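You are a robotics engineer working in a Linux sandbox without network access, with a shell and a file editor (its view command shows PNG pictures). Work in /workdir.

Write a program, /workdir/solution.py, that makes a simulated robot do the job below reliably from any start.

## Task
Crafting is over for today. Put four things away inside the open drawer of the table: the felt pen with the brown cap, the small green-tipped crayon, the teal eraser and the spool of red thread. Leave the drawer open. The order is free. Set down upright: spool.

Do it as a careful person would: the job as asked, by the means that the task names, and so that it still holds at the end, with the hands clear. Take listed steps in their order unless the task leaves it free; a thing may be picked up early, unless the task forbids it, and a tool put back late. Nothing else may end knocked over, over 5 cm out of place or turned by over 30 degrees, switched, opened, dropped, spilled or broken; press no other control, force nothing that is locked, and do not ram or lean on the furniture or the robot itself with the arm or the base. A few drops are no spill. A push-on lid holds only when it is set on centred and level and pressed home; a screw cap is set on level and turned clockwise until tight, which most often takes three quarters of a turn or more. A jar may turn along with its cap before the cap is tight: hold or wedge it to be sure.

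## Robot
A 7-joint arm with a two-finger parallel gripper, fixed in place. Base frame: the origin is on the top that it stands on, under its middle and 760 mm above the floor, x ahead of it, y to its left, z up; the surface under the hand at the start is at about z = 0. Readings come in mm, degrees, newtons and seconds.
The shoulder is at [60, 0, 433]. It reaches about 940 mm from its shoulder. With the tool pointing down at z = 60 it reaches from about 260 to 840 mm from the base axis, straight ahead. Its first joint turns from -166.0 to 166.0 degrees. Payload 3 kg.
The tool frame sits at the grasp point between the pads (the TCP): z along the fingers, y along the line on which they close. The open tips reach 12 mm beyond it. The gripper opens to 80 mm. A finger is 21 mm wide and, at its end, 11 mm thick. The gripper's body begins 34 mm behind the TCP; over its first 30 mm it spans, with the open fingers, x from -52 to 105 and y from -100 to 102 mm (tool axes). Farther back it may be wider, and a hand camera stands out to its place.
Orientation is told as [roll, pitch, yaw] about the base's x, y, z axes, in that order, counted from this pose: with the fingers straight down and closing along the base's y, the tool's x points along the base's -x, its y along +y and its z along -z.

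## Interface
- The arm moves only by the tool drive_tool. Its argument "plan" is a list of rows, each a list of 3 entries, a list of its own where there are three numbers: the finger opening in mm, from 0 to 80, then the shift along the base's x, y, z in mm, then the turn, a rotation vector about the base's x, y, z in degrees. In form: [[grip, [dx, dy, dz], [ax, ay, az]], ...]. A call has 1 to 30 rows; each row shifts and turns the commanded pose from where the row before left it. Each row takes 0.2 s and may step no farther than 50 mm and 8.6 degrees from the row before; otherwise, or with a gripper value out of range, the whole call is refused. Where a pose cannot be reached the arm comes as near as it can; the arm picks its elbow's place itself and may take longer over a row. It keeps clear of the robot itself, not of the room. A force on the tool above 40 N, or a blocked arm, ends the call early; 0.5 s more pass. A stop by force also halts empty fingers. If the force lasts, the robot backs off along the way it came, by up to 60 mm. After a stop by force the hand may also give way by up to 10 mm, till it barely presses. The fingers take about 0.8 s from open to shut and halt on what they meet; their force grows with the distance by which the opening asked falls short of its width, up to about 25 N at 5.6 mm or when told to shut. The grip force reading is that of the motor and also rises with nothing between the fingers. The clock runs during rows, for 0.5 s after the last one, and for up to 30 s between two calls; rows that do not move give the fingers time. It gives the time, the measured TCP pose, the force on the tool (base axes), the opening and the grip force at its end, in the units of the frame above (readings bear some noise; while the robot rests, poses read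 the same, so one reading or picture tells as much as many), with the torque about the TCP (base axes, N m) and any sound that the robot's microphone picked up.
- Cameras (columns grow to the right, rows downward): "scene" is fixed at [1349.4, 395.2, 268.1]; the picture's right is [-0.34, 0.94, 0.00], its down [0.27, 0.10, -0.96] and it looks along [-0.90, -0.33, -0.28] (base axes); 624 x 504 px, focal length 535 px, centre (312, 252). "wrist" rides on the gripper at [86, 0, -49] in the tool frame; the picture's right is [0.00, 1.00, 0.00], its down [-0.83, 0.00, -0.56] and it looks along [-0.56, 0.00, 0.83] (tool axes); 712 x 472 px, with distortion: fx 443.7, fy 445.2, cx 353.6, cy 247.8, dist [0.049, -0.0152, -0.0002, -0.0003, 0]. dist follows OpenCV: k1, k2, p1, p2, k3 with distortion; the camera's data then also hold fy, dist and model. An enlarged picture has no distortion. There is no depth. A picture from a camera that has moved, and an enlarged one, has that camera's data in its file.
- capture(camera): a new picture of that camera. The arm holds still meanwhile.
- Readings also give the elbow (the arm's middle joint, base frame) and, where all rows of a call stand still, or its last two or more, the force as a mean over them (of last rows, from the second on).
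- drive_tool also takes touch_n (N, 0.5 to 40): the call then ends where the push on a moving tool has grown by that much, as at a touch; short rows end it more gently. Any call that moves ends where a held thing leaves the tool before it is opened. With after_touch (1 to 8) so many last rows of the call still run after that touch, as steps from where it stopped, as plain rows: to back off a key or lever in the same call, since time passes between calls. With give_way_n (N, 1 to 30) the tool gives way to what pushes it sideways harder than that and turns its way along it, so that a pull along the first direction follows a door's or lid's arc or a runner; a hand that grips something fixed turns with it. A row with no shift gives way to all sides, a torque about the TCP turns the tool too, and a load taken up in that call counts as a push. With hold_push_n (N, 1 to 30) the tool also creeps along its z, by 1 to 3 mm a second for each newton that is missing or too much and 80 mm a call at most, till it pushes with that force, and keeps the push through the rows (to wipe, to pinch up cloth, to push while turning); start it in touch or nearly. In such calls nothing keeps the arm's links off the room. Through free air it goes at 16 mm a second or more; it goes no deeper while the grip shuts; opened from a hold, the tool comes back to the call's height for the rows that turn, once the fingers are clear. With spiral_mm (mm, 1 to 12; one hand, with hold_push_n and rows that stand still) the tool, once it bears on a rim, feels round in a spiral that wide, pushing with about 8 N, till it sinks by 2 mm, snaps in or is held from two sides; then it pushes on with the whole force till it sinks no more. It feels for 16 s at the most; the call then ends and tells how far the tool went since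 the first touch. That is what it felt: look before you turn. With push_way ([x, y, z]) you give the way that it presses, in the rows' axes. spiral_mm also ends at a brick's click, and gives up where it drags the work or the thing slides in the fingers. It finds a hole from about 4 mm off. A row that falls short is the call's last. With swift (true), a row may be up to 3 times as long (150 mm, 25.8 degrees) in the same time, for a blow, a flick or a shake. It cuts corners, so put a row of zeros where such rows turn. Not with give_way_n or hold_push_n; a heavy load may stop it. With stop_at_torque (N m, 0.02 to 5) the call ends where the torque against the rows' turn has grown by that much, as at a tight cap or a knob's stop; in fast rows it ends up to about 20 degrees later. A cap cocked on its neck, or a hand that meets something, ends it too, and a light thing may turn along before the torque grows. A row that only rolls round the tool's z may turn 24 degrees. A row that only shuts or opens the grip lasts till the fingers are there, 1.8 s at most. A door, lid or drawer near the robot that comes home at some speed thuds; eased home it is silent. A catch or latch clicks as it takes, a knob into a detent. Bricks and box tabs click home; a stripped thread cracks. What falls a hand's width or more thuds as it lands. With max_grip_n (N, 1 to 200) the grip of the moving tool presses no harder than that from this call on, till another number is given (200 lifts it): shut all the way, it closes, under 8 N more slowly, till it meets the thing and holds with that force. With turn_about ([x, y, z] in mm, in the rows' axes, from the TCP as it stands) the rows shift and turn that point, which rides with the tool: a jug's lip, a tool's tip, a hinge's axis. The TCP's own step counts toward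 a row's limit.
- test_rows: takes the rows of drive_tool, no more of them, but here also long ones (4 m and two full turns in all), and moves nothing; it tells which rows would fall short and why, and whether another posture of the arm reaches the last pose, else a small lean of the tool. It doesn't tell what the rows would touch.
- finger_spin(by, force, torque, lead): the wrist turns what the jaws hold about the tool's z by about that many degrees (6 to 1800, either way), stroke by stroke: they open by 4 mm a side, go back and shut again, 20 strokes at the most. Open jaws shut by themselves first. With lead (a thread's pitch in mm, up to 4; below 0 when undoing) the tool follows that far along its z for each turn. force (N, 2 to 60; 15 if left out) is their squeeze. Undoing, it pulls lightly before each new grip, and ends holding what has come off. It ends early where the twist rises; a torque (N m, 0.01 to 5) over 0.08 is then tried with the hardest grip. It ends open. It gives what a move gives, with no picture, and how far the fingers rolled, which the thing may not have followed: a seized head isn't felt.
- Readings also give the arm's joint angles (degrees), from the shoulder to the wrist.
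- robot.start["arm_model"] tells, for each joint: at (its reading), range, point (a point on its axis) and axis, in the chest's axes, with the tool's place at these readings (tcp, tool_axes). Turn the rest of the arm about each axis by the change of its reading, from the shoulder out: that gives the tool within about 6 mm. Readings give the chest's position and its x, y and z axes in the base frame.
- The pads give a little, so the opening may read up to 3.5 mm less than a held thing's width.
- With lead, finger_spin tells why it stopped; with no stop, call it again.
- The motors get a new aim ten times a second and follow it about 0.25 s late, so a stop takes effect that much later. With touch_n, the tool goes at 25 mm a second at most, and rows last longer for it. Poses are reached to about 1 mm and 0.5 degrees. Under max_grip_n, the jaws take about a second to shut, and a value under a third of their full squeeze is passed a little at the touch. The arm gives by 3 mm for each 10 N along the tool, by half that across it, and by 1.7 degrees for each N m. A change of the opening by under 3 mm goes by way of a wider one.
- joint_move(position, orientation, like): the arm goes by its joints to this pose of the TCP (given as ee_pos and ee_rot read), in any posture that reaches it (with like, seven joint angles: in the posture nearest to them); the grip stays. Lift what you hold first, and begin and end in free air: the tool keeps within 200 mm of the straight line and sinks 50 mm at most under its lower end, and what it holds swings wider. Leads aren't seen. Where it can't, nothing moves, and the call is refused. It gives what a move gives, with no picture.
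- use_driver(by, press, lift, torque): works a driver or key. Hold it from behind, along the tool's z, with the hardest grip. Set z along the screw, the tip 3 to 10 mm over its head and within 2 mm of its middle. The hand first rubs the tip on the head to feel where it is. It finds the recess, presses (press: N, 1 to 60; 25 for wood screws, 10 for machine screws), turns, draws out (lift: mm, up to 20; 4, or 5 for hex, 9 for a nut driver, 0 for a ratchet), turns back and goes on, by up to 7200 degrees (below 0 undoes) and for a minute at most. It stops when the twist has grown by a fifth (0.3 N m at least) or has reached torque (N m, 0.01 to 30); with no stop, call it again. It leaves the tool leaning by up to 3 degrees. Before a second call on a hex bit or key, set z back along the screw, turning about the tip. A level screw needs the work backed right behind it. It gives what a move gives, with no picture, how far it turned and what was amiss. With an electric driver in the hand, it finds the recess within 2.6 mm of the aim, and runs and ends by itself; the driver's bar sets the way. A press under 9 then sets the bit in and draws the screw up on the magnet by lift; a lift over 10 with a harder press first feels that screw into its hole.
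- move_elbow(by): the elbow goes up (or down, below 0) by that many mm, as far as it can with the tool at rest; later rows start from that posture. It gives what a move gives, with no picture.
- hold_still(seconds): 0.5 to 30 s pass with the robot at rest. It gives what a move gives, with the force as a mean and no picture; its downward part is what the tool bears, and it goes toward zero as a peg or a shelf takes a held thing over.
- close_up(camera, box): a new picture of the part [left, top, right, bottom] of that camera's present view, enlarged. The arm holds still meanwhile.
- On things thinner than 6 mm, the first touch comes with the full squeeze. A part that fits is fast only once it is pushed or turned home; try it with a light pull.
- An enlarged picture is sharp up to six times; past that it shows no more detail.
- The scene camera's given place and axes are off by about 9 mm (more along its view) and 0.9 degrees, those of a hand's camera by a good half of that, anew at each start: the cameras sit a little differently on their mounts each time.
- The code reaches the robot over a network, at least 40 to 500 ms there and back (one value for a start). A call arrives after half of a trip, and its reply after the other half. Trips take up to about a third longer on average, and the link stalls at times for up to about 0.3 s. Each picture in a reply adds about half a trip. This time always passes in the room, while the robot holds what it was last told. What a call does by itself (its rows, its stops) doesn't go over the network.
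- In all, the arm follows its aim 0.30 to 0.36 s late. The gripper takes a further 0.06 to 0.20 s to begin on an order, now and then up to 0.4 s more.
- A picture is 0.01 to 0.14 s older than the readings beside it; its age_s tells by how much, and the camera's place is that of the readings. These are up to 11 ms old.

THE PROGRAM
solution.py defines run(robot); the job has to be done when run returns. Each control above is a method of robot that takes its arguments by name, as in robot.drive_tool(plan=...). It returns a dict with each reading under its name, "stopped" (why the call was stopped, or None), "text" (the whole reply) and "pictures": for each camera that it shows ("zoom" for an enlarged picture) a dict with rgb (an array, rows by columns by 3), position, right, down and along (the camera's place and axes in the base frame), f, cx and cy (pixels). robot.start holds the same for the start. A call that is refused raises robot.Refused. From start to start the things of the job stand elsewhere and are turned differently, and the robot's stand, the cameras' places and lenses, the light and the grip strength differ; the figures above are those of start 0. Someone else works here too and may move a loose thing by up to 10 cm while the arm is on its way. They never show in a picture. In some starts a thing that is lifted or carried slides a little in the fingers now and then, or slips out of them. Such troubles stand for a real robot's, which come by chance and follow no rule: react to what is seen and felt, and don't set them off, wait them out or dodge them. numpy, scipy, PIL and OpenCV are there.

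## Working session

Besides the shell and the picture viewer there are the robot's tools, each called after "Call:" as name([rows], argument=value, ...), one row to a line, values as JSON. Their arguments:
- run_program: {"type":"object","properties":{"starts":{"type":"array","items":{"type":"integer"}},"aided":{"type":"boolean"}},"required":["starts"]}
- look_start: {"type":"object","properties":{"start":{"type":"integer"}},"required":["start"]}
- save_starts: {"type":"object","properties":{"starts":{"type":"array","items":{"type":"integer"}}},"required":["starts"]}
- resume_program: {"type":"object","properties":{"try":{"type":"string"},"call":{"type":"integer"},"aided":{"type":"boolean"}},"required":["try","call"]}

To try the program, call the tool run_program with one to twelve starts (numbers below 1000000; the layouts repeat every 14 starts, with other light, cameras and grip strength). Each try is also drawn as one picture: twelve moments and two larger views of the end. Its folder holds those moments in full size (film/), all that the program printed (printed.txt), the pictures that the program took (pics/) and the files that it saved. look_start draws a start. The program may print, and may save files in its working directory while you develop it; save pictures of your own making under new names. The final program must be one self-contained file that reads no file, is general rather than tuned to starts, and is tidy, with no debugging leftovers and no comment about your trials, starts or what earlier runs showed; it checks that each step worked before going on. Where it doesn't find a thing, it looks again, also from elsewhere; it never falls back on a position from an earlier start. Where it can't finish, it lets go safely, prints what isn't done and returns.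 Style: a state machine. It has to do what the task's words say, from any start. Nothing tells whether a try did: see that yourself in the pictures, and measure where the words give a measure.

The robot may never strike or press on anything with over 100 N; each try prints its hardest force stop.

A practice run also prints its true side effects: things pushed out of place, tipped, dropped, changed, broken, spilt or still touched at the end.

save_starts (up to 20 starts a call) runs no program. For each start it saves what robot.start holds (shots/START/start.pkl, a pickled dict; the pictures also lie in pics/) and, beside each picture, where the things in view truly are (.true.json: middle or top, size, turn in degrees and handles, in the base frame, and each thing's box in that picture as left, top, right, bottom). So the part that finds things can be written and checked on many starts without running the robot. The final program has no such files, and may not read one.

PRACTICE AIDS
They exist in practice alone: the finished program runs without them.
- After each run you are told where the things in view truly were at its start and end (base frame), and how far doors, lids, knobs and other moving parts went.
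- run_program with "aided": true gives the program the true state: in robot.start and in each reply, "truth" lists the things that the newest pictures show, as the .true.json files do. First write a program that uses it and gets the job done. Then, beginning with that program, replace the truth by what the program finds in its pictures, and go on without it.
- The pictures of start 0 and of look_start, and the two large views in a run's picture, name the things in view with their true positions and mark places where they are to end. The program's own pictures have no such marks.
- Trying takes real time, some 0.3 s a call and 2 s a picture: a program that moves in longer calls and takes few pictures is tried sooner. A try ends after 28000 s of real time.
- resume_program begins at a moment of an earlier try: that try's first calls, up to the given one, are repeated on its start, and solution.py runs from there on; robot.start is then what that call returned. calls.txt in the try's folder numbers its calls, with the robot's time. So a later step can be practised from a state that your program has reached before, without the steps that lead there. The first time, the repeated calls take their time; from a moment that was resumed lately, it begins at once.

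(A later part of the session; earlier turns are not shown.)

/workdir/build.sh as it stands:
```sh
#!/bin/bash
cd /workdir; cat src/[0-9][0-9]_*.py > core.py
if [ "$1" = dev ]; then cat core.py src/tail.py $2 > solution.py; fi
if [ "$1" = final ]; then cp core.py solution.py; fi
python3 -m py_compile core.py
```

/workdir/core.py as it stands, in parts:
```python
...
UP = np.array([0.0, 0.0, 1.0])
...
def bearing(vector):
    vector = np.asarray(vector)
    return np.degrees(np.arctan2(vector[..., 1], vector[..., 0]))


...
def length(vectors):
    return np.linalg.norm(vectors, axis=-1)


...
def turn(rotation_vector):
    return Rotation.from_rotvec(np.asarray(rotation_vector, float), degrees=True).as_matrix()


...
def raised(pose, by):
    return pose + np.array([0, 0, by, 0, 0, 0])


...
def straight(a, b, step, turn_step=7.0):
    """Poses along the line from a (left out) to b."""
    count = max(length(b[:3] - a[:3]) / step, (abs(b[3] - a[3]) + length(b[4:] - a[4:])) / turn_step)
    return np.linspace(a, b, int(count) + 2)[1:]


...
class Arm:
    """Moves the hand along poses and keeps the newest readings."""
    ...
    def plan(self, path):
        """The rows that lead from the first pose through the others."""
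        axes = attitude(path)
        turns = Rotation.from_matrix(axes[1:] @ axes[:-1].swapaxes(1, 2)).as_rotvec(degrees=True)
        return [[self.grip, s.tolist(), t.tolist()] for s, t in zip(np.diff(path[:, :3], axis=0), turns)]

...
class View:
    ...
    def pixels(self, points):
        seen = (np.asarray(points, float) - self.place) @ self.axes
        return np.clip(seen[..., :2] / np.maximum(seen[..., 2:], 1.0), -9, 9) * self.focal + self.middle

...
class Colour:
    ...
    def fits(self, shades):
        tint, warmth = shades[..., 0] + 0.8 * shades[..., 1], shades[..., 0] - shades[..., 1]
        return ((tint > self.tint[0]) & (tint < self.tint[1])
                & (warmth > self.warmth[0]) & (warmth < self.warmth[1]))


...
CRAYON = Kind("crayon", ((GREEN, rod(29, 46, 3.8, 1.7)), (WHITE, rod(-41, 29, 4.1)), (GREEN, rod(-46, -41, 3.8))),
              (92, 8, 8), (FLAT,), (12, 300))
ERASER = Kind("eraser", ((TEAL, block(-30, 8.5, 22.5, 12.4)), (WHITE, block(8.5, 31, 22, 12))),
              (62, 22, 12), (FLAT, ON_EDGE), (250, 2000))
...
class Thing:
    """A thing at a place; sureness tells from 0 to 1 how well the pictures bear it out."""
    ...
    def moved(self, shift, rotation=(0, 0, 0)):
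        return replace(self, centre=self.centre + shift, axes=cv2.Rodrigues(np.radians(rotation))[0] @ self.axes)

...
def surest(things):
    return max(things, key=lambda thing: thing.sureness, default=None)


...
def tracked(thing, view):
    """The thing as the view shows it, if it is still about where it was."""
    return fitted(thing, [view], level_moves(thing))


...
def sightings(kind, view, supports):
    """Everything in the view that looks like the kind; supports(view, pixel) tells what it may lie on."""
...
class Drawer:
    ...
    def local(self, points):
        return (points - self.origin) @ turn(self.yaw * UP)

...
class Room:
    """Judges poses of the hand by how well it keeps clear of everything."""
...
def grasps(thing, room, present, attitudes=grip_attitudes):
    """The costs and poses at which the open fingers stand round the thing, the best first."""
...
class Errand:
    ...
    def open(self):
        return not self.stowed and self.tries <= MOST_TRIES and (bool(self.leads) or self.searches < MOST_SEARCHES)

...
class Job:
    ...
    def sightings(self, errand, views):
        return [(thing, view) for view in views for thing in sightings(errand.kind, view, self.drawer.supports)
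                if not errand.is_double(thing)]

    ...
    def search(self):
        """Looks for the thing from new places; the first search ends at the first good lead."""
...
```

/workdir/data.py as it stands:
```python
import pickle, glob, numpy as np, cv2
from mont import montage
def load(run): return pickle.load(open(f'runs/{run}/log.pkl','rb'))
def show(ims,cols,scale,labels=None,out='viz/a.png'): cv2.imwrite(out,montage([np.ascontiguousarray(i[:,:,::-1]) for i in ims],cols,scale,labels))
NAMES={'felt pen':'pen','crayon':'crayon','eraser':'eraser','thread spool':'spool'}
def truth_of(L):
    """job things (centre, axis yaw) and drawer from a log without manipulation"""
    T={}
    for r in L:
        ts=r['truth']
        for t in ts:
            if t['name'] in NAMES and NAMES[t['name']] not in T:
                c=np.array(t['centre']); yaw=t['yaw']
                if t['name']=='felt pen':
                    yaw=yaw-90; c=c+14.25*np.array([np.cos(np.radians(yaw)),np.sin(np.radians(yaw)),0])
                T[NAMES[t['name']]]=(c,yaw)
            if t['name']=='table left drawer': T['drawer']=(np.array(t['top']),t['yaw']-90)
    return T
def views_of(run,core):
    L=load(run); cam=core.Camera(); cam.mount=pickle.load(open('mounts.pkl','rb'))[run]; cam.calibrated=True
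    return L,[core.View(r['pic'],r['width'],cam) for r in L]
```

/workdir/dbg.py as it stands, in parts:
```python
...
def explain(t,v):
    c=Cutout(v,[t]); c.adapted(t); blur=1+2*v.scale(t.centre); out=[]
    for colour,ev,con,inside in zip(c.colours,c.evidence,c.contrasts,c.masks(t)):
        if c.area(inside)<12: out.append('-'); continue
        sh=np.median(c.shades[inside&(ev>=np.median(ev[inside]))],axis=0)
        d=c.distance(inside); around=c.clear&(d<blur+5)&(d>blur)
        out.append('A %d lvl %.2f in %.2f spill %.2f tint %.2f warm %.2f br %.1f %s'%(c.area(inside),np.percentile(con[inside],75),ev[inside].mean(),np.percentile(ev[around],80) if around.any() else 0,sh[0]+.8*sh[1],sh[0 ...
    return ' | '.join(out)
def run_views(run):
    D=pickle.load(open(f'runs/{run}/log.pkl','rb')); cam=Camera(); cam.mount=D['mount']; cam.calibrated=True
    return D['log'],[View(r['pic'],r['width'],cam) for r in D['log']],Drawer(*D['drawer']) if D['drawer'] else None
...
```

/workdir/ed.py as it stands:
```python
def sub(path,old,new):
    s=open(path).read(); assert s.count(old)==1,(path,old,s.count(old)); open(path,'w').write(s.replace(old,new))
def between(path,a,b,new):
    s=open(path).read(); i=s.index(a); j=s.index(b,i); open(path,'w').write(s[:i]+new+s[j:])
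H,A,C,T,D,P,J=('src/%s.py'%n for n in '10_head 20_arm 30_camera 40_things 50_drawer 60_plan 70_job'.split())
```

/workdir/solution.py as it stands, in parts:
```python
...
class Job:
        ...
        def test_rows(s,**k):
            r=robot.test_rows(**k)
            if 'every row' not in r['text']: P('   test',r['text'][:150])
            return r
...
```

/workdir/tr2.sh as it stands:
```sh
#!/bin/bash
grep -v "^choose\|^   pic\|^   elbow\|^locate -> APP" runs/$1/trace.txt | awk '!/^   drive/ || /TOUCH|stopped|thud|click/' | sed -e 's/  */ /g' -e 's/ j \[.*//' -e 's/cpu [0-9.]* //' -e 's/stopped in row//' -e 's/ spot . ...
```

```bash
cd /workdir && ./tr2.sh 020_start25 1 60 220
```

```text
survey -> CHOOSE t 45.1 w 0.1
 mount [-5.2 5.9 0. 0.2 -0.5 -0.3] drawer [ 249. -117.8 0. ] -90.0 239.8 0.58
 felt pen [([623, 241, 23], 0.74)] dbl []
 crayon [([550, 115, 5], 0.72)] dbl []
 eraser [([333, 56, 7], 0.75)] dbl []
 spool [([543, 70, 22], 0.71), ([-159, 425, 21], 0.35)] dbl []
approach -> GRIP t 94.3 felt pen [623.9 242.3 22.1] yaw -37 s 0.70 w 28.9
 grasp [623.9 242.3 29.9 142.7 0. -0. ]
 drive 11 2 [623.5, 241.7, 29.0] w 28.9 F [-0.4, 0.3, 0.9]  9: TOUCH 
 shut [623.6, 242.0, 29.9] w 7.4 F [-0.5, 0.3, 0.8]
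grip -> CARRY t 104.8 felt pen [623.9 242.3 22.1] yaw -37 s 0.70 w 7.4
 inhand [-0.1 0.5 -1.3] tilt 83
carry -> SET_DOWN t 115.8 felt pen [623.9 242.3 22.1] yaw -37 s 0.70 w 7.4
 drive 23 2 [360.9, -232.8, -86.9] w 7.4 F [-0.6, 0.6, 0.3]  17: TOUCH 
 inhand [-0.3 -0.3 -1.3] tilt 83
set_down -> LET_GO t 127.3 felt pen [623.9 242.3 22.1] yaw -37 s 0.70 w 7.4
let_go -> INSPECT t 130.4 felt pen [ 361.5 -233.6 -96. ] yaw 140 s 0.70 w 21.6
inspect -> CHOOSE t 145.3 felt pen [ 361.5 -233.6 -96. ] yaw 140 s 0.70 w 0.1
locate -> CHOOSE t 155.4 felt pen [ 374.6 -214.7 -107.6] yaw 141 s 0.74 w 0.1
approach -> CHOOSE t 163.8 crayon [550.5 115.6 4.1] yaw -3 s 0.74 w 0.1
 keys {'out of reach, approached as far as the arm can': "row 7 (row 7: the arm would meet the robot's body; short by 4.0 mm and 6.0 degrees)"}
 keys {'out of reach, approached as far as the arm can': "row 1 (row 1: the arm would meet the robot's body; short by 36.0 mm and 3.0 degrees)"}
approach -> GRIP t 196.9 eraser [333. 56.2 6.2] yaw -41 s 0.74 w 39.9
 grasp [330.2 58.6 16.1 -40.7 -13. -15.2]
 drive 10 2 [330.8, 58.3, 14.9] w 39.9 F [0.5, 1.0, 1.1]  9: TOUCH 
grip -> LOCATE t 205.4 eraser [333. 56.2 6.2] yaw -41 s 0.74 w 39.9
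approach -> CHOOSE t 234.6 eraser [245.8 18.3 6.2] yaw -52 s 0.67 w 0.0
approach -> CHOOSE t 244.2 eraser [245. 19. 6.2] yaw -54 s 0.70 w 0.0
approach -> CHOOSE t 253.3 eraser [245.4 18.4 6.2] yaw -53 s 0.69 w 0.0
approach -> CHOOSE t 262.3 eraser [245.6 18.5 6.2] yaw -53 s 0.69 w 0.0
approach -> CHOOSE t 271.5 eraser [245.5 18.5 6.2] yaw -52 s 0.69 w 0.0
approach -> CHOOSE t 280.8 eraser [245.4 18.4 6.2] yaw -53 s 0.68 w 0.0
approach -> CHOOSE t 290.4 eraser [244.9 18.6 6.2] yaw -53 s 0.69 w 0.0
approach -> CHOOSE t 299.9 eraser [245.6 18.6 6.2] yaw -53 s 0.69 w 0.0
approach -> CHOOSE t 309.2 eraser [245.6 18.4 6.2] yaw -53 s 0.69 w 0.0
approach -> CHOOSE t 318.7 eraser [245.5 18.2 6.2] yaw -54 s 0.69 w 0.0
approach -> CHOOSE t 328.1 eraser [245.1 18.7 6.2] yaw -53 s 0.69 w 0.0
approach -> CHOOSE t 337.4 eraser [245.6 18.6 6.2] yaw -54 s 0.69 w 0.0
approach -> CHOOSE t 347.1 eraser [245.2 18.4 6.2] yaw -53 s 0.69 w 0.0
approach -> CHOOSE t 356.3 eraser [245. 18.9 6.2] yaw -52 s 0.68 w 0.0
approach -> GRIP t 375.9 spool [543.3 71.2 21.5] yaw 0 up s 0.81 w 45.5
 grasp [543.3 71.2 29. 60. 0. -0. ]
 shut [543.3, 70.7, 28.9] w 26.7 F [-0.1, -0.9, -0.1]
grip -> CARRY t 383.1 spool [543.3 71.2 21.5] yaw 0 up s 0.81 w 26.7
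 inhand [-0.4 0.2 -0.5] tilt 0
carry -> SET_DOWN t 392.9 spool [543.3 71.2 21.5] yaw 0 up s 0.81 w 26.7
 drive 21 2 [325.0, -260.1, -84.1] w 26.7 F [-0.4, 0.8, 0.2]  16: TOUCH 
 inhand [-0.2 0.5 0.5] tilt 0
set_down -> LET_GO t 404.2 spool [543.3 71.2 21.5] yaw 0 up s 0.81 w 26.7
let_go -> INSPECT t 407.4 spool [ 325.2 -260.5 -91.5] yaw -150 up s 0.81 w 37.4
inspect -> CHOOSE t 420.6 spool [ 325.2 -260.5 -91.5] yaw -150 up s 0.81 w 0.0
locate -> CHOOSE t 431.9 spool [ 324.3 -260.4 -91.5] yaw 0 up s 0.74 w 0.0
approach -> GRIP t 449.0 crayon [550.1 115.3 4.1] yaw -3 s 0.60 w 25.9
 grasp [550.1 115.3 13.2 177.3 0. -0. ]
 drive 11 2 [549.5, 115.6, 12.1] w 25.9 F [0.4, 0.8, 0.5]  8: TOUCH 
 shut [549.4, 115.5, 12.8] w 6.7 F [-0.3, 0.4, -0.1]
grip -> CARRY t 459.4 crayon [550.1 115.3 4.1] yaw -3 s 0.60 w 6.7
 inhand [ 0.8 1.2 -0.2] tilt 3
carry -> SET_DOWN t 478.9 crayon [550.1 115.3 4.1] yaw -3 s 0.60 w 6.7
 drive 23 2 [284.4, -280.9, -91.0] w 6.7 F [-0.5, 0.2, 0.2]  8: TOUCH 
```

```bash
cd /workdir && ./tr2.sh 020_start27 1 80 200
```

```text
survey -> CHOOSE t 52.0 w 0.0
 mount [ 4.7 -2.6 7.5 -0.1 0.3 0.1] drawer [304.5 475.2 0. ] 135.2 235.0 0.67
 felt pen [([295, -47, 21], 0.7)] dbl []
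 crayon [([300, 253, 5], 0.66)] dbl []
 eraser [([443, 509, 4], 0.72)] dbl []
 spool [([325, 413, 22], 0.72), ([255, -570, 19], 0.46), ([336, -478, 29], 0.31), ([647, 230, 21], 0.41)] dbl [[123, -713, 33]]
approach -> GRIP t 106.7 felt pen [296.5 -48.3 22.6] yaw -172 s 0.62 w 29.1
 grasp [329.7 -38.1 38.4 7.6 -19.8 -2.6]
 drive 12 2 [330.0, -37.6, 37.0] w 29.1 F [0.7, 0.9, 0.8]  10: TOUCH 
 shut [329.8, -37.7, 38.0] w 0.0 F [-0.5, 0.4, -0.4]
grip -> LOCATE t 117.9 felt pen [296.5 -48.3 22.6] yaw -172 s 0.62 w 20.8
 test would fall short: row 2, 3, 4 (row 2: joint 4, 7 at its end (1 is at the shoulder); short by 32.0 mm and 7.0 degrees; another posture of the arm reach
approach -> GRIP t 152.5 felt pen [296.9 -47.8 20.8] yaw -172 s 0.57 w 29.2
 grasp [325.7 -46.5 35.7 6. 12.2 -18.6]
 drive 12 2 [326.0, -47.0, 34.9] w 29.2 F [-0.3, -0.4, 0.5]  10: TOUCH 
 shut [326.1, -47.3, 35.7] w 7.7 F [0.0, 0.5, 0.5]
grip -> CARRY t 162.3 felt pen [296.9 -47.8 20.8] yaw -172 s 0.57 w 7.7
 inhand [-0.7 0.4 0.1] tilt 90
carry -> SET_DOWN t 176.4 felt pen [296.9 -47.8 20.8] yaw -172 s 0.57 w 7.7
 drive 20 2 [220.8, 518.1, -93.3] w 7.7 F [-0.3, 0.0, -0.6]  16: TOUCH 
 inhand [-1.1 0.8 0.5] tilt 91
set_down -> LET_GO t 187.6 felt pen [296.9 -47.8 20.8] yaw -172 s 0.57 w 7.7
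let_go -> INSPECT t 191.3 felt pen [ 191.9 520.5 -107.7] yaw 175 s 0.57 w 20.6
inspect -> CHOOSE t 204.8 felt pen [ 191.1 520.7 -107.7] yaw 174 s 0.72 w 0.0
approach -> GRIP t 226.1 crayon [300.5 253.5 4.1] yaw 41 s 0.64 w 26.1
 grasp [300.5 253.5 13.2 220.8 0. -0. ]
 drive 10 2 [301.0, 253.7, 12.2] w 26.1 F [0.1, -0.5, 0.1]  8: TOUCH 
 shut [301.4, 253.8, 13.1] w 6.6 F [0.1, 0.1, -0.8]
grip -> CARRY t 235.6 crayon [300.5 253.5 4.1] yaw 41 s 0.64 w 6.6
 inhand [ 0.5 -0.4 0.5] tilt 2
carry -> SET_DOWN t 245.9 crayon [300.5 253.5 4.1] yaw 41 s 0.64 w 6.6
 drive 21 2 [275.7, 611.9, -99.6] w 6.6 F [-1.0, -0.3, 1.0]  16: TOUCH 
 inhand [0.4 0.3 0.6] tilt 2
set_down -> LET_GO t 256.9 crayon [300.5 253.5 4.1] yaw 41 s 0.64 w 6.6
let_go -> INSPECT t 259.8 crayon [ 275.6 612.7 -108.6] yaw -85 s 0.64 w 18.7
inspect -> CHOOSE t 269.2 crayon [ 276.1 613.3 -108.6] yaw -85 s 0.72 w 0.1
approach -> GRIP t 284.4 eraser [442. 509.1 6.2] yaw -52 s 0.81 w 40.0
 grasp [442. 509.1 13.2 128.3 0. -0. ]
 drive 11 2 [441.3, 509.7, 12.1] w 40.0 F [-0.3, -0.1, -0.7]  9: TOUCH 
 shut [441.5, 509.7, 13.1] w 20.8 F [0.1, -0.5, 0.2]
grip -> CARRY t 294.2 eraser [442. 509.1 6.2] yaw -52 s 0.81 w 20.8
 inhand [ 0. 0.7 -0.4] tilt 0
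carry -> SET_DOWN t 299.7 eraser [442. 509.1 6.2] yaw -52 s 0.81 w 20.8
 drive 21 2 [183.6, 567.0, -97.7] w 20.8 F [-1.0, 0.9, 0.2]  14: TOUCH 
 inhand [-0.2 0.6 -2.4] tilt 0
set_down -> LET_GO t 310.3 eraser [442. 509.1 6.2] yaw -52 s 0.81 w 20.8
let_go -> INSPECT t 313.1 eraser [ 184.2 566.4 -106.8] yaw -45 s 0.81 w 32.7
inspect -> CHOOSE t 323.0 eraser [ 185. 567.2 -106.8] yaw -43 s 0.81 w 0.1
approach -> GRIP t 336.9 spool [324.5 414.4 21.5] yaw 0 up s 0.81 w 46.1
 grasp [324.5 414.4 29. 120. 0. -0. ]
 shut [323.6, 415.3, 28.2] w 26.8 F [-0.2, 0.2, 0.5]
grip -> CARRY t 343.6 spool [324.5 414.4 21.5] yaw 0 up s 0.81 w 26.8
 inhand [ 0.2 -0. -0.5] tilt 0
carry -> SET_DOWN t 355.0 spool [324.5 414.4 21.5] yaw 0 up s 0.81 w 26.9
 drive 21 2 [246.2, 571.3, -84.6] w 26.9 F [-0.3, -0.9, 0.3]  16: TOUCH 
 inhand [ 0. -0.4 0.3] tilt 0
set_down -> LET_GO t 366.1 spool [324.5 414.4 21.5] yaw 0 up s 0.81 w 26.9
let_go -> INSPECT t 369.6 spool [245. 571.4 -91.4] yaw 139 up s 0.81 w 37.9
inspect -> CHOOSE t 380.1 spool [245. 571.4 -91.4] yaw 139 up s 0.81 w 0.1
locate -> CHOOSE t 393.0 crayon [ 276.7 612.3 -108.6] yaw -85 s 0.74 w 0.1
search -> CHOOSE t 440.1 crayon [ 276.7 612.3 -108.6] yaw -85 s 0.74 w 0.1
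 felt pen [] dbl []
 crayon [] dbl []
 eraser [] dbl []
 spool [([244, 571, -91], 0.81)] dbl [[123, -713, 33], [255, -570, 19], [336, -478, 29], [647, 230, 21]]
search -> CHOOSE t 500.0 crayon [ 276.7 612.3 -108.6] yaw -85 s 0.74 w 0.1
 felt pen [] dbl []
 crayon [([298, 712, -108], 0.34)] dbl []
 eraser [] dbl []
 spool [([244, 571, -91], 0.81)] dbl [[123, -713, 33], [255, -570, 19], [336, -478, 29], [647, 230, 21]]
locate -> CHOOSE t 522.8 crayon [ 276.7 612.3 -108.6] yaw -85 s 0.74 w 0.1
search -> CHOOSE t 583.9 crayon [ 276.7 612.3 -108.6] yaw -85 s 0.74 w 0.1
 felt pen [] dbl []
 crayon [([296, 711, -108], 0.67)] dbl []
 eraser [] dbl []
 spool [([244, 571, -91], 0.81)] dbl [[123, -713, 33], [255, -570, 19], [336, -478, 29], [647, 230, 21]]
locate -> CHOOSE t 618.9 crayon [ 276.7 612.3 -108.6] yaw -85 s 0.74 w 0.1
locate -> CHOOSE t 627.1 spool [245.7 571.6 -91.5] yaw 0 up s 0.69 w 0.1
finish -> DONE t 633.3 spool [245.7 571.6 -91.5] yaw 0 up s 0.69 w 79.9
```

```bash
cd /workdir && python3 - <<'E'
import sys; sys.path.insert(0,'/workdir')
from dbg import *
log,views,d=run_views('020_start27')
last=None
for i,r in enumerate(log):
    cs=sorted(np.round(t['centre']).tolist() for t in (r['truth'] or []) if 'crayon' in t['name'] and t['centre'][2]<-50 and length(t['centre'][:2]-np.array([137,483]))>10 and length(t['centre'][:2]-np.array([237,622]))>10)
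    if i>25: print(i,r['tag'],cs,end=' | ')
print(d.local(np.array([296,711,-108.])),d.local(np.array([276,613,-108.])))
E
```

```text
26 locate [] | 27 locate [] | 28 approach [] | 29 grip [] | 30 carry [] | 31 set_down [[276.0, 613.0, -108.0]] | 32 inspect [[276.0, 613.0, -109.0]] | 33 inspect [[276.0, 613.0, -109.0]] | 34 locate [[276.0, 613.0, -109.0]] | 35 locate [[276.0, 613.0, -109.0]] | 36 approach [[276.0, 613.0, -109.0]] | 37 grip [[276.0, 613.0, -109.0]] | 38 carry [[276.0, 613.0, -109.0]] | 39 set_down [[276.0, 613.0, -109.0]] | 40 inspect [[276.0, 613.0, -109.0]] | 41 inspect [[276.0, 613.0, -109.0]] | 42 locate [[276.0, 613.0, -109.0]] | 43 locate [[276.0, 613.0, -109.0]] | 44 approach [[276.0, 613.0, -109.0]] | 45 grip [[276.0, 613.0, -109.0]] | 46 carry [[276.0, 613.0, -109.0]] | 47 set_down [[276.0, 613.0, -109.0]] | 48 inspect [[296.0, 710.0, -109.0]] | 49 inspect [[296.0, 710.0, -109.0]] | 50 locate [[296.0, 710.0, -109.0]] | 51 locate [[296.0, 710.0, -109.0]] | 52 locate [[296.0, 710.0, -109.0]] | 53 search [[296.0, 710.0, -109.0]] | 54 search [[296.0, 710.0, -109.0]] | 55 search [[296.0, 710.0, -109.0]] | 56 search [[296.0, 710.0, -109.0]] | 57 search [[296.0, 710.0, -109.0]] | 58 search [[296.0, 710.0, -109.0]] | 59 search [[296.0, 710.0, -109.0]] | 60 search [[296.0, 710.0, -109.0]] | 61 search [[296.0, 710.0, -109.0]] | 62 search [[296.0, 710.0, -109.0]] | 63 search [[296.0, 710.0, -109.0]] | 64 search [[296.0, 710.0, -109.0]] | 65 search [[296.0, 710.0, -109.0]] | 66 search [[296.0, 710.0, -109.0]] | 67 search [[296.0, 710.0, -109.0]] | 68 search [[296.0, 710.0, -109.0]] | 69 search [[296.0, 710.0, -109.0]] | 70 search [[296.0, 710.0, -109.0]] | 71 search [[296.0, 710.0, -109.0]] | 72 search [[296.0, 710.0, -109.0]] | 73 search [[296.0, 710.0, -109.0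]] | 74 search [[296.0, 710.0, -109.0]] | 75 search [[296.0, 710.0, -109.0]] | 76 search [[296.0, 710.0, -109.0]] | 77 locate [[296.0, 710.0, -109.0]] | 78 locate [[296.0, 710.0, -109.0]] | 79 locate [[296.0, 710.0, -109.0]] | 80 search [[296.0, 710.0, -109.0]] | 81 search [[296.0, 710.0, -109.0]] | 82 search [[296.0, 710.0, -109.0]] | 83 search [[296.0, 710.0, -109.0]] | 84 search [[296.0, 710.0, -109.0]] | 85 search [[296.0, 710.0, -109.0]] | 86 search [[296.0, 710.0, -109.0]] | 87 search [[296.0, 710.0, -109.0]] | 88 search [[296.0, 710.0, -109.0]] | 89 search [[296.0, 710.0, -109.0]] | 90 search [[296.0, 710.0, -109.0]] | 91 search [[296.0, 710.0, -109.0]] | 92 locate [[296.0, 710.0, -109.0]] | 93 locate [[296.0, 710.0, -109.0]] | 94 locate [[296.0, 710.0, -109.0]] | 95 locate [[296.0, 710.0, -109.0]] | 96 locate [[296.0, 710.0, -109.0]] | 97 locate [[296.0, 710.0, -109.0]] | 98 locate [[296.0, 710.0, -109.0]] | [ 172.04 -161.49 -108.  ] [ 117.26  -77.81 -108.  ]
```

```bash
cd /workdir && cat mont.py | head -20; python3 - <<'E'
import sys; sys.path.insert(0,'/workdir')
from dbg import *
log,views,d=run_views('020_start27')
tr=[t for t in log[48]['truth'] if 'crayon' in t['name'] and length(t['centre'][:2]-np.array([296,710]))<5][0]
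print(tr)
th=Thing(CRAYON,np.array([296,710,-108.9]),turn(-85*UP))
ims=[]
for i in (48,49,50,51,77,78,79,92,93):
    v=views[i]; s=sightings(CRAYON,v,d.supports)
    t=surest(tracked(th.moved(0,a*UP),v) for a in range(0,360,15))
    print(i,log[i]['pose'],[(x.centre,round(x.sureness,2)) for x in s],'| %.0f %.2f'%(bearing(t.axes[:,0]),t.sureness),explain(t,v))
    p=np.int32(v.pixels(th.centre)); im=cv2.copyMakeBorder(v.rgb,100,100,100,100,cv2.BORDER_CONSTANT)
    ims.append(cv2.resize(im[p[1]+30:p[1]+170,p[0]+10:p[0]+190],None,fx=2,fy=2,interpolation=cv2.INTER_CUBIC))
cv2.imwrite('viz/a.png',np.vstack([np.hstack(ims[i:i+3]) for i in (0,3,6)])[...,::-1])
E
```

```text
import sys, cv2, numpy as np, os
def montage(ims,cols,scale=1.0,labels=None):
    h=max(i.shape[0] for i in ims); w=max(i.shape[1] for i in ims)
    rows=(len(ims)+cols-1)//cols
    out=np.zeros((rows*h,cols*w,3),np.uint8)
    for k,i in enumerate(ims):
        y,x=(k//cols)*h,(k%cols)*w
        out[y:y+i.shape[0],x:x+i.shape[1]]=i
    out=cv2.resize(out,None,fx=scale,fy=scale,interpolation=cv2.INTER_AREA)
    if labels:
        for k,l in enumerate(labels):
            cv2.putText(out,str(l),(int((k%cols)*w*scale)+3,int((k//cols)*h*scale)+14),0,0.45,(0,0,255),1,cv2.LINE_AA)
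    return out
if __name__=='__main__':
    out,cols,scale=sys.argv[1],int(sys.argv[2]),float(sys.argv[3])
    fs=sys.argv[4:]
    cv2.imwrite(out,montage([cv2.imread(f) for f in fs],cols,scale,[os.path.basename(f)[:-4] for f in fs]))
{'name': 'crayon', 'centre': [296.0, 710.0, -109.0], 'size': [92.0, 8.0, 8.0], 'yaw': -84.0, 'tilt': 90, 'foot_top_z': [-113.0, -105.0]}
48 [149.9  552.5  233.6    0.31  -0.17  13.9 ] [] | -85 0.00 A 109 lvl 0.55 in 0.78 spill 0.04 tint -0.54 warm 0.22 br 4.3 ok | A 624 lvl 0.93 in 0.79 spill 0.29 tint 0.02 warm 0.25 br 5.0 ok | A 40 lvl 0.36 in 0.72 spill 0.13 tint -0.35 warm 0.44 br 3.4 HUE
49 [251.2  528.1  238.8  134.98 -14.85 -14.71] [] | -84 0.00 A 113 lvl 0.49 in 0.83 spill 0.04 tint -0.48 warm 0.16 br 4.6 ok | A 558 lvl 0.84 in 0.78 spill 0.38 tint 0.02 warm 0.25 br 5.0 ok | A 35 lvl 0.40 in 0.75 spill 0.16 tint -0.39 warm 0.49 br 3.3 HUE
50 [347.5  612.2  123.5  179.89  -0.21  -7.  ] [] | -84 0.00 A 110 lvl 0.54 in 0.85 spill 0.04 tint -0.54 warm 0.15 br 4.5 ok | A 605 lvl 0.73 in 0.62 spill 0.82 tint 0.02 warm 0.29 br 4.8 ok | A 36 lvl 0.43 in 0.74 spill 0.13 tint -0.43 warm 0.54 br 3.4 HUE
51 [277.6  541.5  126.    89.99  -6.7    0.2 ] [] | -84 0.00 A 111 lvl 0.48 in 0.83 spill 0.05 tint -0.47 warm 0.16 br 4.5 ok | A 460 lvl 0.95 in 0.82 spill 0.32 tint 0.02 warm 0.24 br 5.0 ok | A 23 lvl 0.33 in 0.78 spill 0.15 tint -0.33 warm 0.46 br 3.5 HUE
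77 [265.   649.9  124.1   60.1   -6.07   3.49] [] | -84 0.00 A 117 lvl 0.57 in 0.82 spill 0.04 tint -0.55 warm 0.15 br 4.5 ok | A 567 lvl 0.94 in 0.79 spill 0.28 tint 0.02 warm 0.24 br 5.1 ok | A 31 lvl 0.50 in 0.73 spill 0.10 tint -0.47 warm 0.45 br 3.4 HUE
78 [361.7  675.6  125.2  150.29  -3.46  -5.86] [] | -84 0.00 A 113 lvl 0.56 in 0.84 spill 0.04 tint -0.56 warm 0.15 br 4.5 ok | A 585 lvl 0.73 in 0.59 spill 0.67 tint 0.02 warm 0.28 br 4.8 ok | A 33 lvl 0.36 in 0.73 spill 0.18 tint -0.34 warm 0.62 br 3.4 HUE
79 [341.2  552.6  146.   104.7    6.87   1.8 ] [] | -84 0.00 A 111 lvl 0.46 in 0.82 spill 0.05 tint -0.46 warm 0.16 br 4.5 ok | A 440 lvl 0.92 in 0.75 spill 0.36 tint 0.02 warm 0.26 br 4.9 ok | A 22 lvl 0.32 in 0.77 spill 0.16 tint -0.32 warm 0.47 br 3.3 HUE
92 [278.   642.4  125.2   75.32  -6.87   1.39] [(array([ 296.47,  710.95, -108.9 ]), 0.62)] | -84 0.62 A 116 lvl 0.54 in 0.87 spill 0.05 tint -0.54 warm 0.15 br 4.5 ok | A 532 lvl 0.93 in 0.81 spill 0.36 tint 0.02 warm 0.24 br 5.0 ok | A 29 lvl 0.39 in 0.70 spill 0.12 tint -0.38 warm 0.41 br 3.4 ok
93 [358.   674.9  125.4  150.3   -3.52  -6.17] [] | -83 0.00 A 113 lvl 0.55 in 0.85 spill 0.04 tint -0.55 warm 0.15 br 4.5 ok | A 584 lvl 0.71 in 0.60 spill 0.81 tint 0.02 warm 0.28 br 4.8 ok | A 33 lvl 0.31 in 0.73 spill 0.19 tint -0.30 warm 0.49 br 3.5 HUE
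```

View /workdir/viz/a.png

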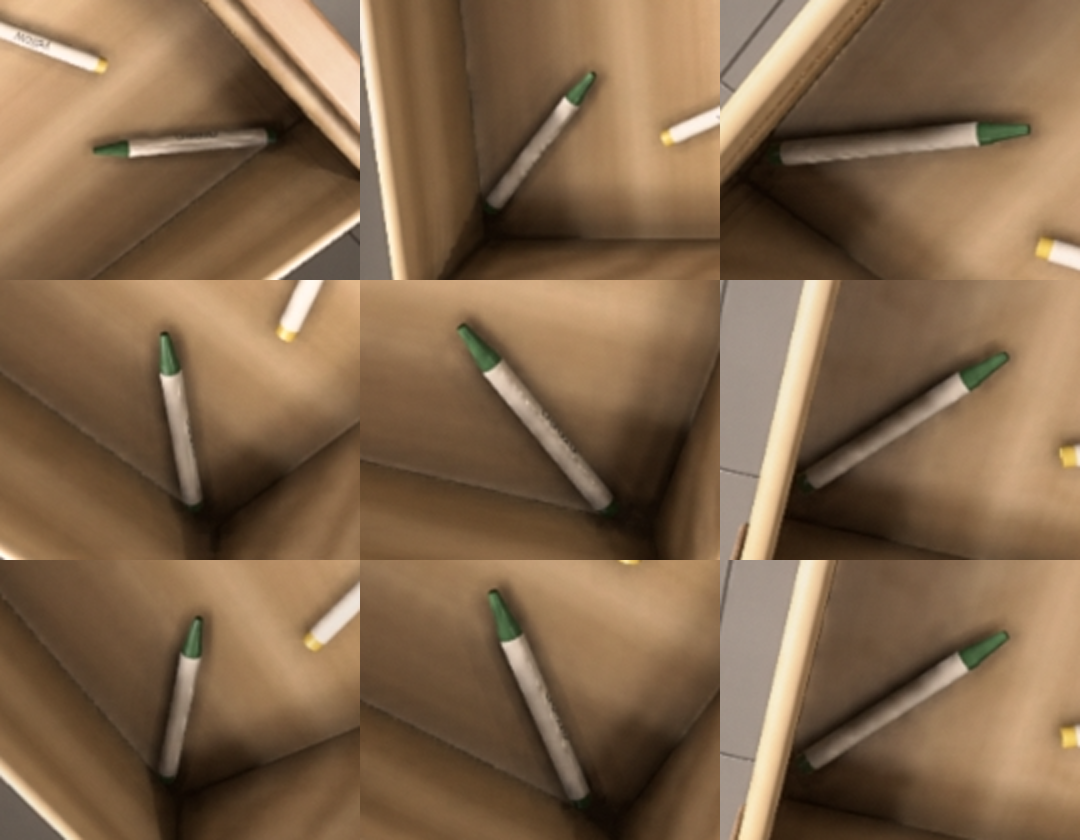

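```bash
cd /workdir && python3 - <<'E'
from ed import *
sub(T,'''        tint, warmth = shades[..., 0] + 0.8 * shades[..., 1], shades[..., 0] - shades[..., 1]
        return ((tint > self.tint[0]) & (tint < self.tint[1])
                & (warmth > self.warmth[0]) & (warmth < self.warmth[1]))''','''        """Whether the shades are of this colour. Deep shadows, lit only by the wood around, may be warmer."""
        tint, warmth = shades[..., 0] + 0.8 * shades[..., 1], shades[..., 0] - shades[..., 1]
        shadow = np.maximum(4.0 - shades[..., 2], 0)
        return ((tint > self.tint[0]) & (tint < self.tint[1])
                & (warmth > self.warmth[0]) & (warmth < self.warmth[1] + 0.4 * shadow))''')
E
./build.sh; cp det.pkl det_old.pkl; (python3 evaldet.py > /tmp/evaldet.txt 2>&1 &) ; python3 - <<'E'
import sys; sys.path.insert(0,'/workdir')
from dbg import *
log,views,d=run_views('020_start25')
room=Room(d,[])
for r in (230,250,270,290,310,330):
    out=[]
    for yaw in range(0,180,30):
        th=Thing(ERASER,np.array([r,19,6.2]),turn(yaw*UP))
        g=grasps(th,room,np.array([400,0,200,0,0,0.]))
        out.append('%d:%s'%(yaw,'%.1f'%g[0][0] if g else '-'))
    print(r,' '.join(out))
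import glob,json
for s in range(14):
    fs=glob.glob(f'shots/{s}/pics/*scene.true.json')
    print(s,end=' ')
    for f in fs[:1]:
        T=json.load(open(f)); T=T if isinstance(T,list) else T.get('things',T)
        print([(t['name'][:3],int(np.hypot(*t['centre'][:2]))) for t in T if t['name'] in('felt pen','crayon','eraser','thread spool') and t['centre'][2]>0],end='')
    print()
E
cat evaldet.py | head -40
```

```text
230 0:- 30:- 60:- 90:- 120:- 150:-
250 0:- 30:- 60:- 90:- 120:- 150:-
270 0:6.7 30:- 60:- 90:- 120:- 150:-
290 0:6.2 30:- 60:- 90:- 120:- 150:7.1
310 0:6.6 30:10.1 60:11.6 90:10.2 120:7.2 150:6.5
330 0:7.4 30:5.8 60:5.9 90:8.4 120:6.7 150:5.6
0 [('fel', 381), ('cra', 615), ('era', 464), ('thr', 522)]
1 [('fel', 345), ('cra', 398), ('era', 542), ('thr', 666)]
2 [('fel', 380), ('cra', 511), ('era', 448), ('thr', 523)]
3 [('fel', 380), ('cra', 676), ('era', 432), ('thr', 321)]
4 [('fel', 380), ('cra', 581), ('era', 767), ('thr', 421)]
5 [('fel', 380), ('cra', 445), ('era', 618), ('thr', 720)]
6 [('fel', 380), ('cra', 416), ('era', 587), ('thr', 536)]
7 [('fel', 461), ('cra', 459), ('era', 806), ('thr', 647)]
8 [('fel', 420), ('cra', 657), ('era', 781), ('thr', 694)]
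9 [('fel', 461), ('cra', 743), ('era', 667), ('thr', 505)]
10 [('fel', 420), ('cra', 399), ('era', 500), ('thr', 428)]
11 [('fel', 662), ('cra', 564), ('era', 338), ('thr', 548)]
12 [('fel', 420), ('cra', 688), ('era', 505), ('thr', 506)]
13 [('fel', 313), ('cra', 393), ('era', 673), ('thr', 526)]
import core, sys, time
from core import *
from data import *
from multiprocessing import Pool
cv2.setNumThreads(1)
K={'pen':PEN,'crayon':CRAYON,'eraser':ERASER,'spool':SPOOL}
def one(s):
    L,V=views_of(f'007_start{s}',core); T=truth_of(L); out=[]
    dc,dy=T['drawer']
    def support(view,px):
        p=view.on_level(px,15.); r=[]
        if (p-dc)@heading(dy)<-65 and length(p[:2])<950: r.append(0.)
        q=view.on_level(px,-100.)-dc
        if (p-dc)@heading(dy)>-95 and abs(q@heading(dy+90))<200 and q@heading(dy)<150: r.append(-113.)
        return r
    for i,(r,v) in enumerate(zip(L,V)):
        for n,k in K.items():
            t=time.time(); S=sightings(k,v,support); dt=time.time()-t
            c,yaw=T[n]; tt=Thing(k,c,turn(yaw*UP)@turn(k.postures[0])); vis=share_in_view(tt,v)
            hit=None; 
            for x in S:
                ray=(c-v.place)/length(c-v.place); e=x.centre-c; lat=length(e-ray*(e@ray))
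                ang=np.degrees(np.arccos(min(1,abs(x.axes[:,0]@tt.axes[:,0]))))
                if lat<25:
                    if hit is None: hit=(x.sureness,lat,e[2],ang,x.axes[2,2]<0.5 and n=='eraser',x.axes[:,0]@tt.axes[:,0]<0)
                else: out.append(('fp',n,s,i,x.sureness,np.round(x.centre),round(lat),round(ang)))
            if vis>0.95: out.append(('tp',n,s,i,r['tag'],hit,dt,c))
    return out
if __name__=='__main__':
    t=time.time()
    with Pool(2) as p: R=sum(p.map(one,(0,1,2,3,4,5,6,7,8,9,11,13),1),[])
    pickle.dump(R,open('det.pkl','wb')); np.set_printoptions(precision=2,suppress=True,linewidth=200)
    for n in K:
        for grp in ('survey','close'):
            X=[r for r in R if r[0]=='tp' and r[1]==n and (r[4]=='survey')==(grp=='survey')]
            H=np.array([r[5] for r in X if r[5]],float)
            print(n,grp,len(X),'miss',[(r[2],r[3]) for r in X if not r[5]],'sure',np.percentile(H[:,0],[0,10,50]),'lat',np.percentile(H[:,1],[50,90,100]),'lowz',(H[:,2]<-50).sum(),'ang>10',(H[:,3]>10).sum(),'edge',H[:,4].sum(),'flip',H[:,5].sum(),'t %.2f'%np.mean([r[6] for r in X]))
        F=sorted([r for r in R if r[0]=='fp' and r[1]==n],key=lambda r:-r[4])
        print('   fp',len(F),[(r[2],r[3],round(float(r[4]),2),r[7]) for r in F[:8]])
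    print(time.time()-t)
```

View /workdir/runs/020_start25/film.png

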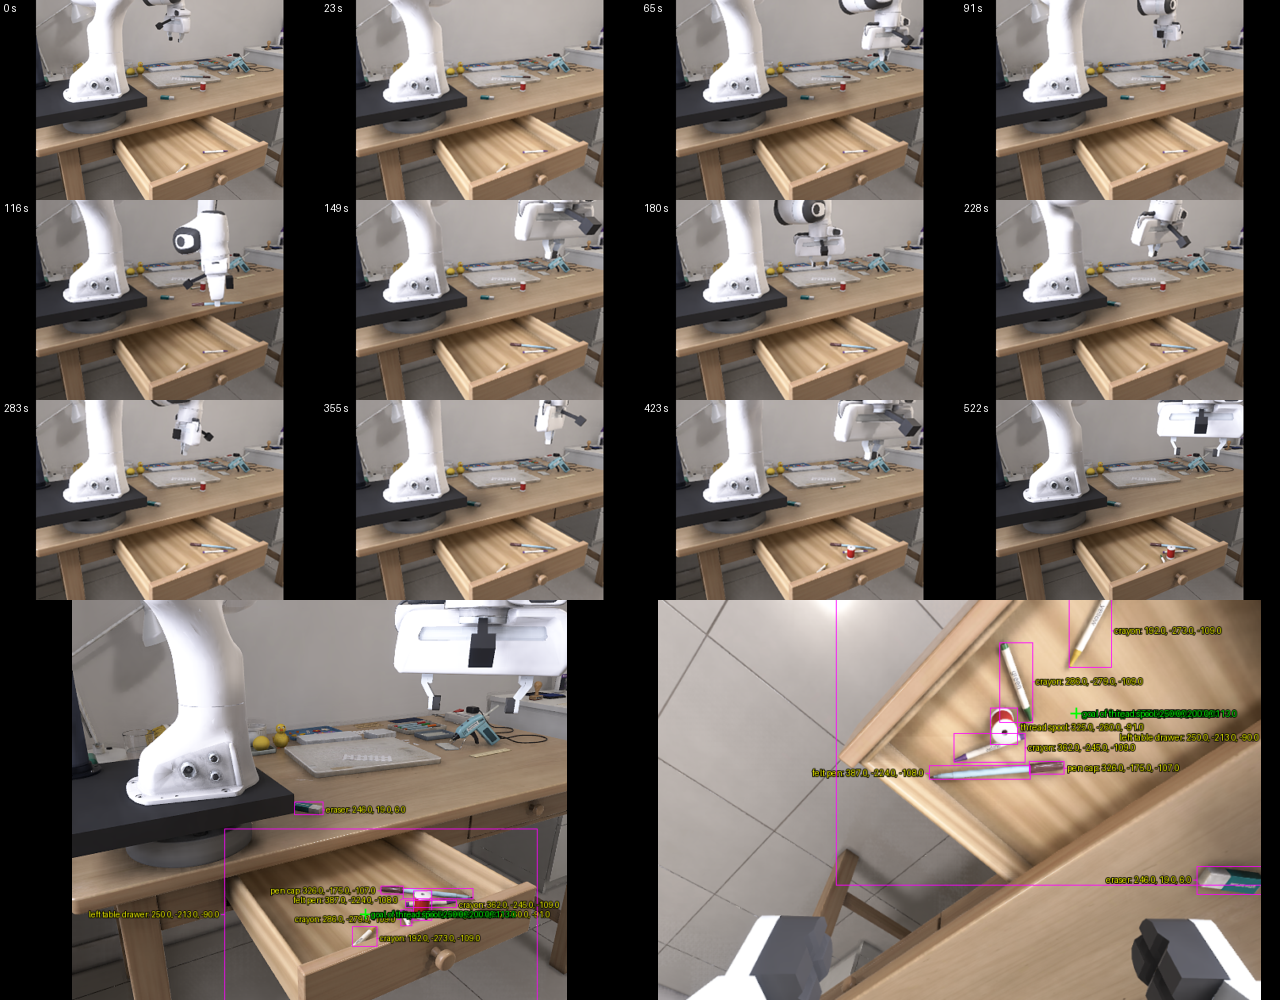

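```bash
cd /workdir && cat > probe_near.py <<'E'

def run(robot):
    import pickle
    arm=Arm(robot); R={}
    pickle.dump(robot.start['arm_model'],open('arm_model.pkl','wb'))
    for r in (200,225,250,275,300):
      for yaw in (-60,0,45,90,135,180):
        for tx,ty in ((0,0),(0,15),(0,30),(0,-15),(20,0),(-20,0)):
            g=np.array([r,19,15.,yaw,tx,ty])
            path=np.vstack([arm.pose,straight(arm.pose,raised(g,130),60,20),straight(raised(g,130),g,40)])
            a=robot.test_rows(plan=arm.plan(path))
            R[r,yaw,tx,ty]=(len(path)-1,a['text'])
    pickle.dump(R,open('near.pkl','wb'))
E
cat core.py probe_near.py > solution.py; cat /tmp/evaldet.txt
```

```text
(no output)
```

Call:
run_program(starts=[25], aided=true)

```text
start 25: the program ran to its end; ended at 20 s after 180 calls; force stops 0; side effects: none; picture: runs/021_start25/film.png
truly, at the start (base frame, mm): felt pen middle [613.0, 251.0, 21.0], turned 53.0 degrees; table left drawer top [250.0, -200.0, -113.0], turned 0.0 degrees; crayon middle [552.0, 116.0, 4.0], turned -3.0 degrees; eraser middle [334.0, 57.0, 6.0], turned -40.0 degrees; thread spool middle [544.0, 71.0, 22.0], turned 95.0 degrees; card fence middle [550.0, 250.0, 16.0], turned -36.0 degrees; bamboo board middle [566.0, 311.0, 8.0], turned -7.0 degrees; pen cap middle [676.0, 204.0, 22.0], turned 53.0 degrees; craft chick middle [414.0, 531.0, 38.0], turned -14.0 degrees; long foam slab middle [580.0, 515.0, 11.0], turned -6.0 degrees; foam egg middle [335.0, 502.0, 27.0], turned -70.0 degrees; foam crumb middle [698.0, 458.0, 3.0], turned 15.0 degrees; foam egg middle [336.0, 567.0, 27.0], turned -65.0 degrees; card offcut middle [814.0, 360.0, 0.0], turned 90.0 degrees; card offcut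 middle [805.0, 388.0, 0.0], turned 20.0 degrees; egg tray middle [288.0, 535.0, 7.0], turned 0.0 degrees
truly, at the end (base frame, mm): felt pen middle [613.0, 251.0, 21.0], turned 53.0 degrees; table left drawer top [250.0, -200.0, -113.0], turned 0.0 degrees; crayon middle [552.0, 116.0, 4.0], turned -3.0 degrees; eraser middle [334.0, 57.0, 6.0], turned -40.0 degrees; thread spool middle [544.0, 71.0, 22.0], turned 95.0 degrees; card fence middle [550.0, 250.0, 16.0], turned -36.0 degrees; bamboo board middle [566.0, 311.0, 8.0], turned -7.0 degrees; pen cap middle [676.0, 204.0, 22.0], turned 53.0 degrees; craft chick middle [414.0, 531.0, 38.0], turned -14.0 degrees; long foam slab middle [580.0, 515.0, 11.0], turned -6.0 degrees; foam egg middle [335.0, 502.0, 27.0], turned -70.0 degrees; foam crumb middle [698.0, 458.0, 3.0], turned 15.0 degrees; foam egg middle [336.0, 567.0, 27.0], turned -65.0 degrees; card offcut middle [814.0, 360.0, 0.0], turned 90.0 degrees; card offcut middle [805.0, 388.0, 0.0], turned 20.0 degrees; egg tray middle [288.0, 535.0, 7.0], turned 0.0 degrees
```

```bash
cd /workdir && cat /tmp/evaldet.txt | cut -c1-260; python3 - <<'E'
import pickle,re
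R=pickle.load(open('runs/021_start25/near.pkl','rb'))
print(R[250,0,0,0]); print(R[225,90,0,0]); print(R[200,90,0,30])
def code(n,t):
    if 'every row' in t: return 'ok '
    m=re.search(r'fall short: row ([\d, ]+)',t); rows=[int(x) for x in m.group(1).replace(',',' ').split()]
    c='e' if rows[-1]==n else 'm'
    return c+('A' if 'another posture of the arm reaches' in t else '-')+('b' if 'body' in t or 'itself' in t else 'j')
for tx,ty in ((0,0),(0,15),(0,30),(0,-15),(20,0),(-20,0)):
    print('tilt',tx,ty)
    for r in (200,225,250,275,300): print('  ',r,' '.join(code(*R[r,y,tx,ty]) for y in (-60,0,45,90,135,180)))
print(pickle.load(open('runs/021_start25/arm_model.pkl','rb')))
E
```

```text
(10, 'would fall short: row 6, 7, 8, 9, 10 (row 6: joint 4 at its end (1 is at the shoulder); short by 59.0 mm and 0.0 degrees; no clear posture reaches the last pose from here; it does with the tool turned by [-11.0, 11.0, 0.0] degrees about the base axes)')
(11, 'would fall short: row 6, 7, 8, 9, 10, 11 (row 6: joint 4 at its end (1 is at the shoulder); short by 39.0 mm and 9.0 degrees; no clear posture reaches the last pose from here; it does with the tool turned by [0.0, 30.0, 0.0] degrees about the base axes)')
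(11, "would fall short: row 7, 8, 9, 10, 11 (row 7: the arm would meet the robot's body; short by 20.0 mm and 5.0 degrees; no clear posture reaches the last pose from here; it does with the tool turned by [0.0, 15.0, 0.0] degrees about the base axes)")
tilt 0 0
   200 e-j e-j e-j e-j e-j e-j
   225 e-j e-j e-j e-j e-j eAj
   250 e-j e-j mAj e-j eAj eAj
   275 ok  ok  ok  ok  ok  eAj
   300 ok  ok  ok  ok  ok  mAj
tilt 0 15
   200 e-j e-j e-j e-j e-j eAj
   225 e-j e-j e-j e-j e-j eAj
   250 eAb ok  ok  mAb ok  eAj
   275 ok  ok  ok  ok  ok  ok 
   300 ok  ok  ok  ok  ok  ok 
tilt 0 30
   200 e-b e-b e-b e-b e-b eAj
   225 eAb ok  ok  eAb ok  mAb
   250 ok  ok  ok  ok  ok  ok 
   275 ok  ok  ok  ok  ok  ok 
   300 ok  ok  ok  ok  ok  ok 
tilt 0 -15
   200 e-b e-j e-b e-b e-b e-b
   225 e-b e-j e-b e-b e-b e-b
   250 e-b e-b e-b e-b e-b e-b
   275 eAb mAb ok  e-b ok  ok 
   300 mAb mAb ok  ok  ok  ok 
tilt 20 0
   200 e-j e-j e-j e-j e-j e-j
   225 e-j e-j e-j e-j e-j eAj
   250 e-j e-j eAj e-j eAj eAj
   275 mAj mAj mAj mAj mAj eAj
   300 ok  ok  ok  ok  ok  mAj
tilt -20 0
   200 e-b e-b e-b e-b e-b e-b
   225 e-b e-b e-b e-b e-b eAb
   250 e-b e-j mAj e-j eAj eAb
   275 mAb mAj mAj mAj mAj mAb
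   300 ok  ok  ok  ok  ok  ok 
{'at': [29.62, 10.96, 0.62, 137.87, -0.23, 31.17, 30.43], 'range': [[-164.0, 164.0], [-99.0, 99.0], [-164.0, 164.0], [6.0, 174.0], [-164.0, 164.0], [-33.0, 179.0], [-209.0, 119.0]], 'point': [[60.0, 0.0, 0.0], [60.0, 0.0, 0.0], [112.2, 29.7, 310.3], [182.2, 70.5, 294.6], [414.6, 206.6, 8.7], [414.6, 206.6, 8.7], [490.4, 251.2, -98.3]], 'axis': [[0.0, 0.0, 1.0], [-0.4943, 0.8693, 0.0], [0.1653, 0.094, 0.9818], [-0.5036, 0.864, 0.0021], [0.4462, 0.2621, -0.8557], [-0.5065, 0.8622, 0.0], [-0.0001, -0.0001, -1.0]], 'slides': [False, False, False, False, False, False, False], 'tcp': [490.4, 251.2, -198.3], 'tool_axes': [[-1.0, 0.0, 0.0001], [0.0, 1.0, -0.0001], [-0.0001, -0.0001, -1.0]]}
```

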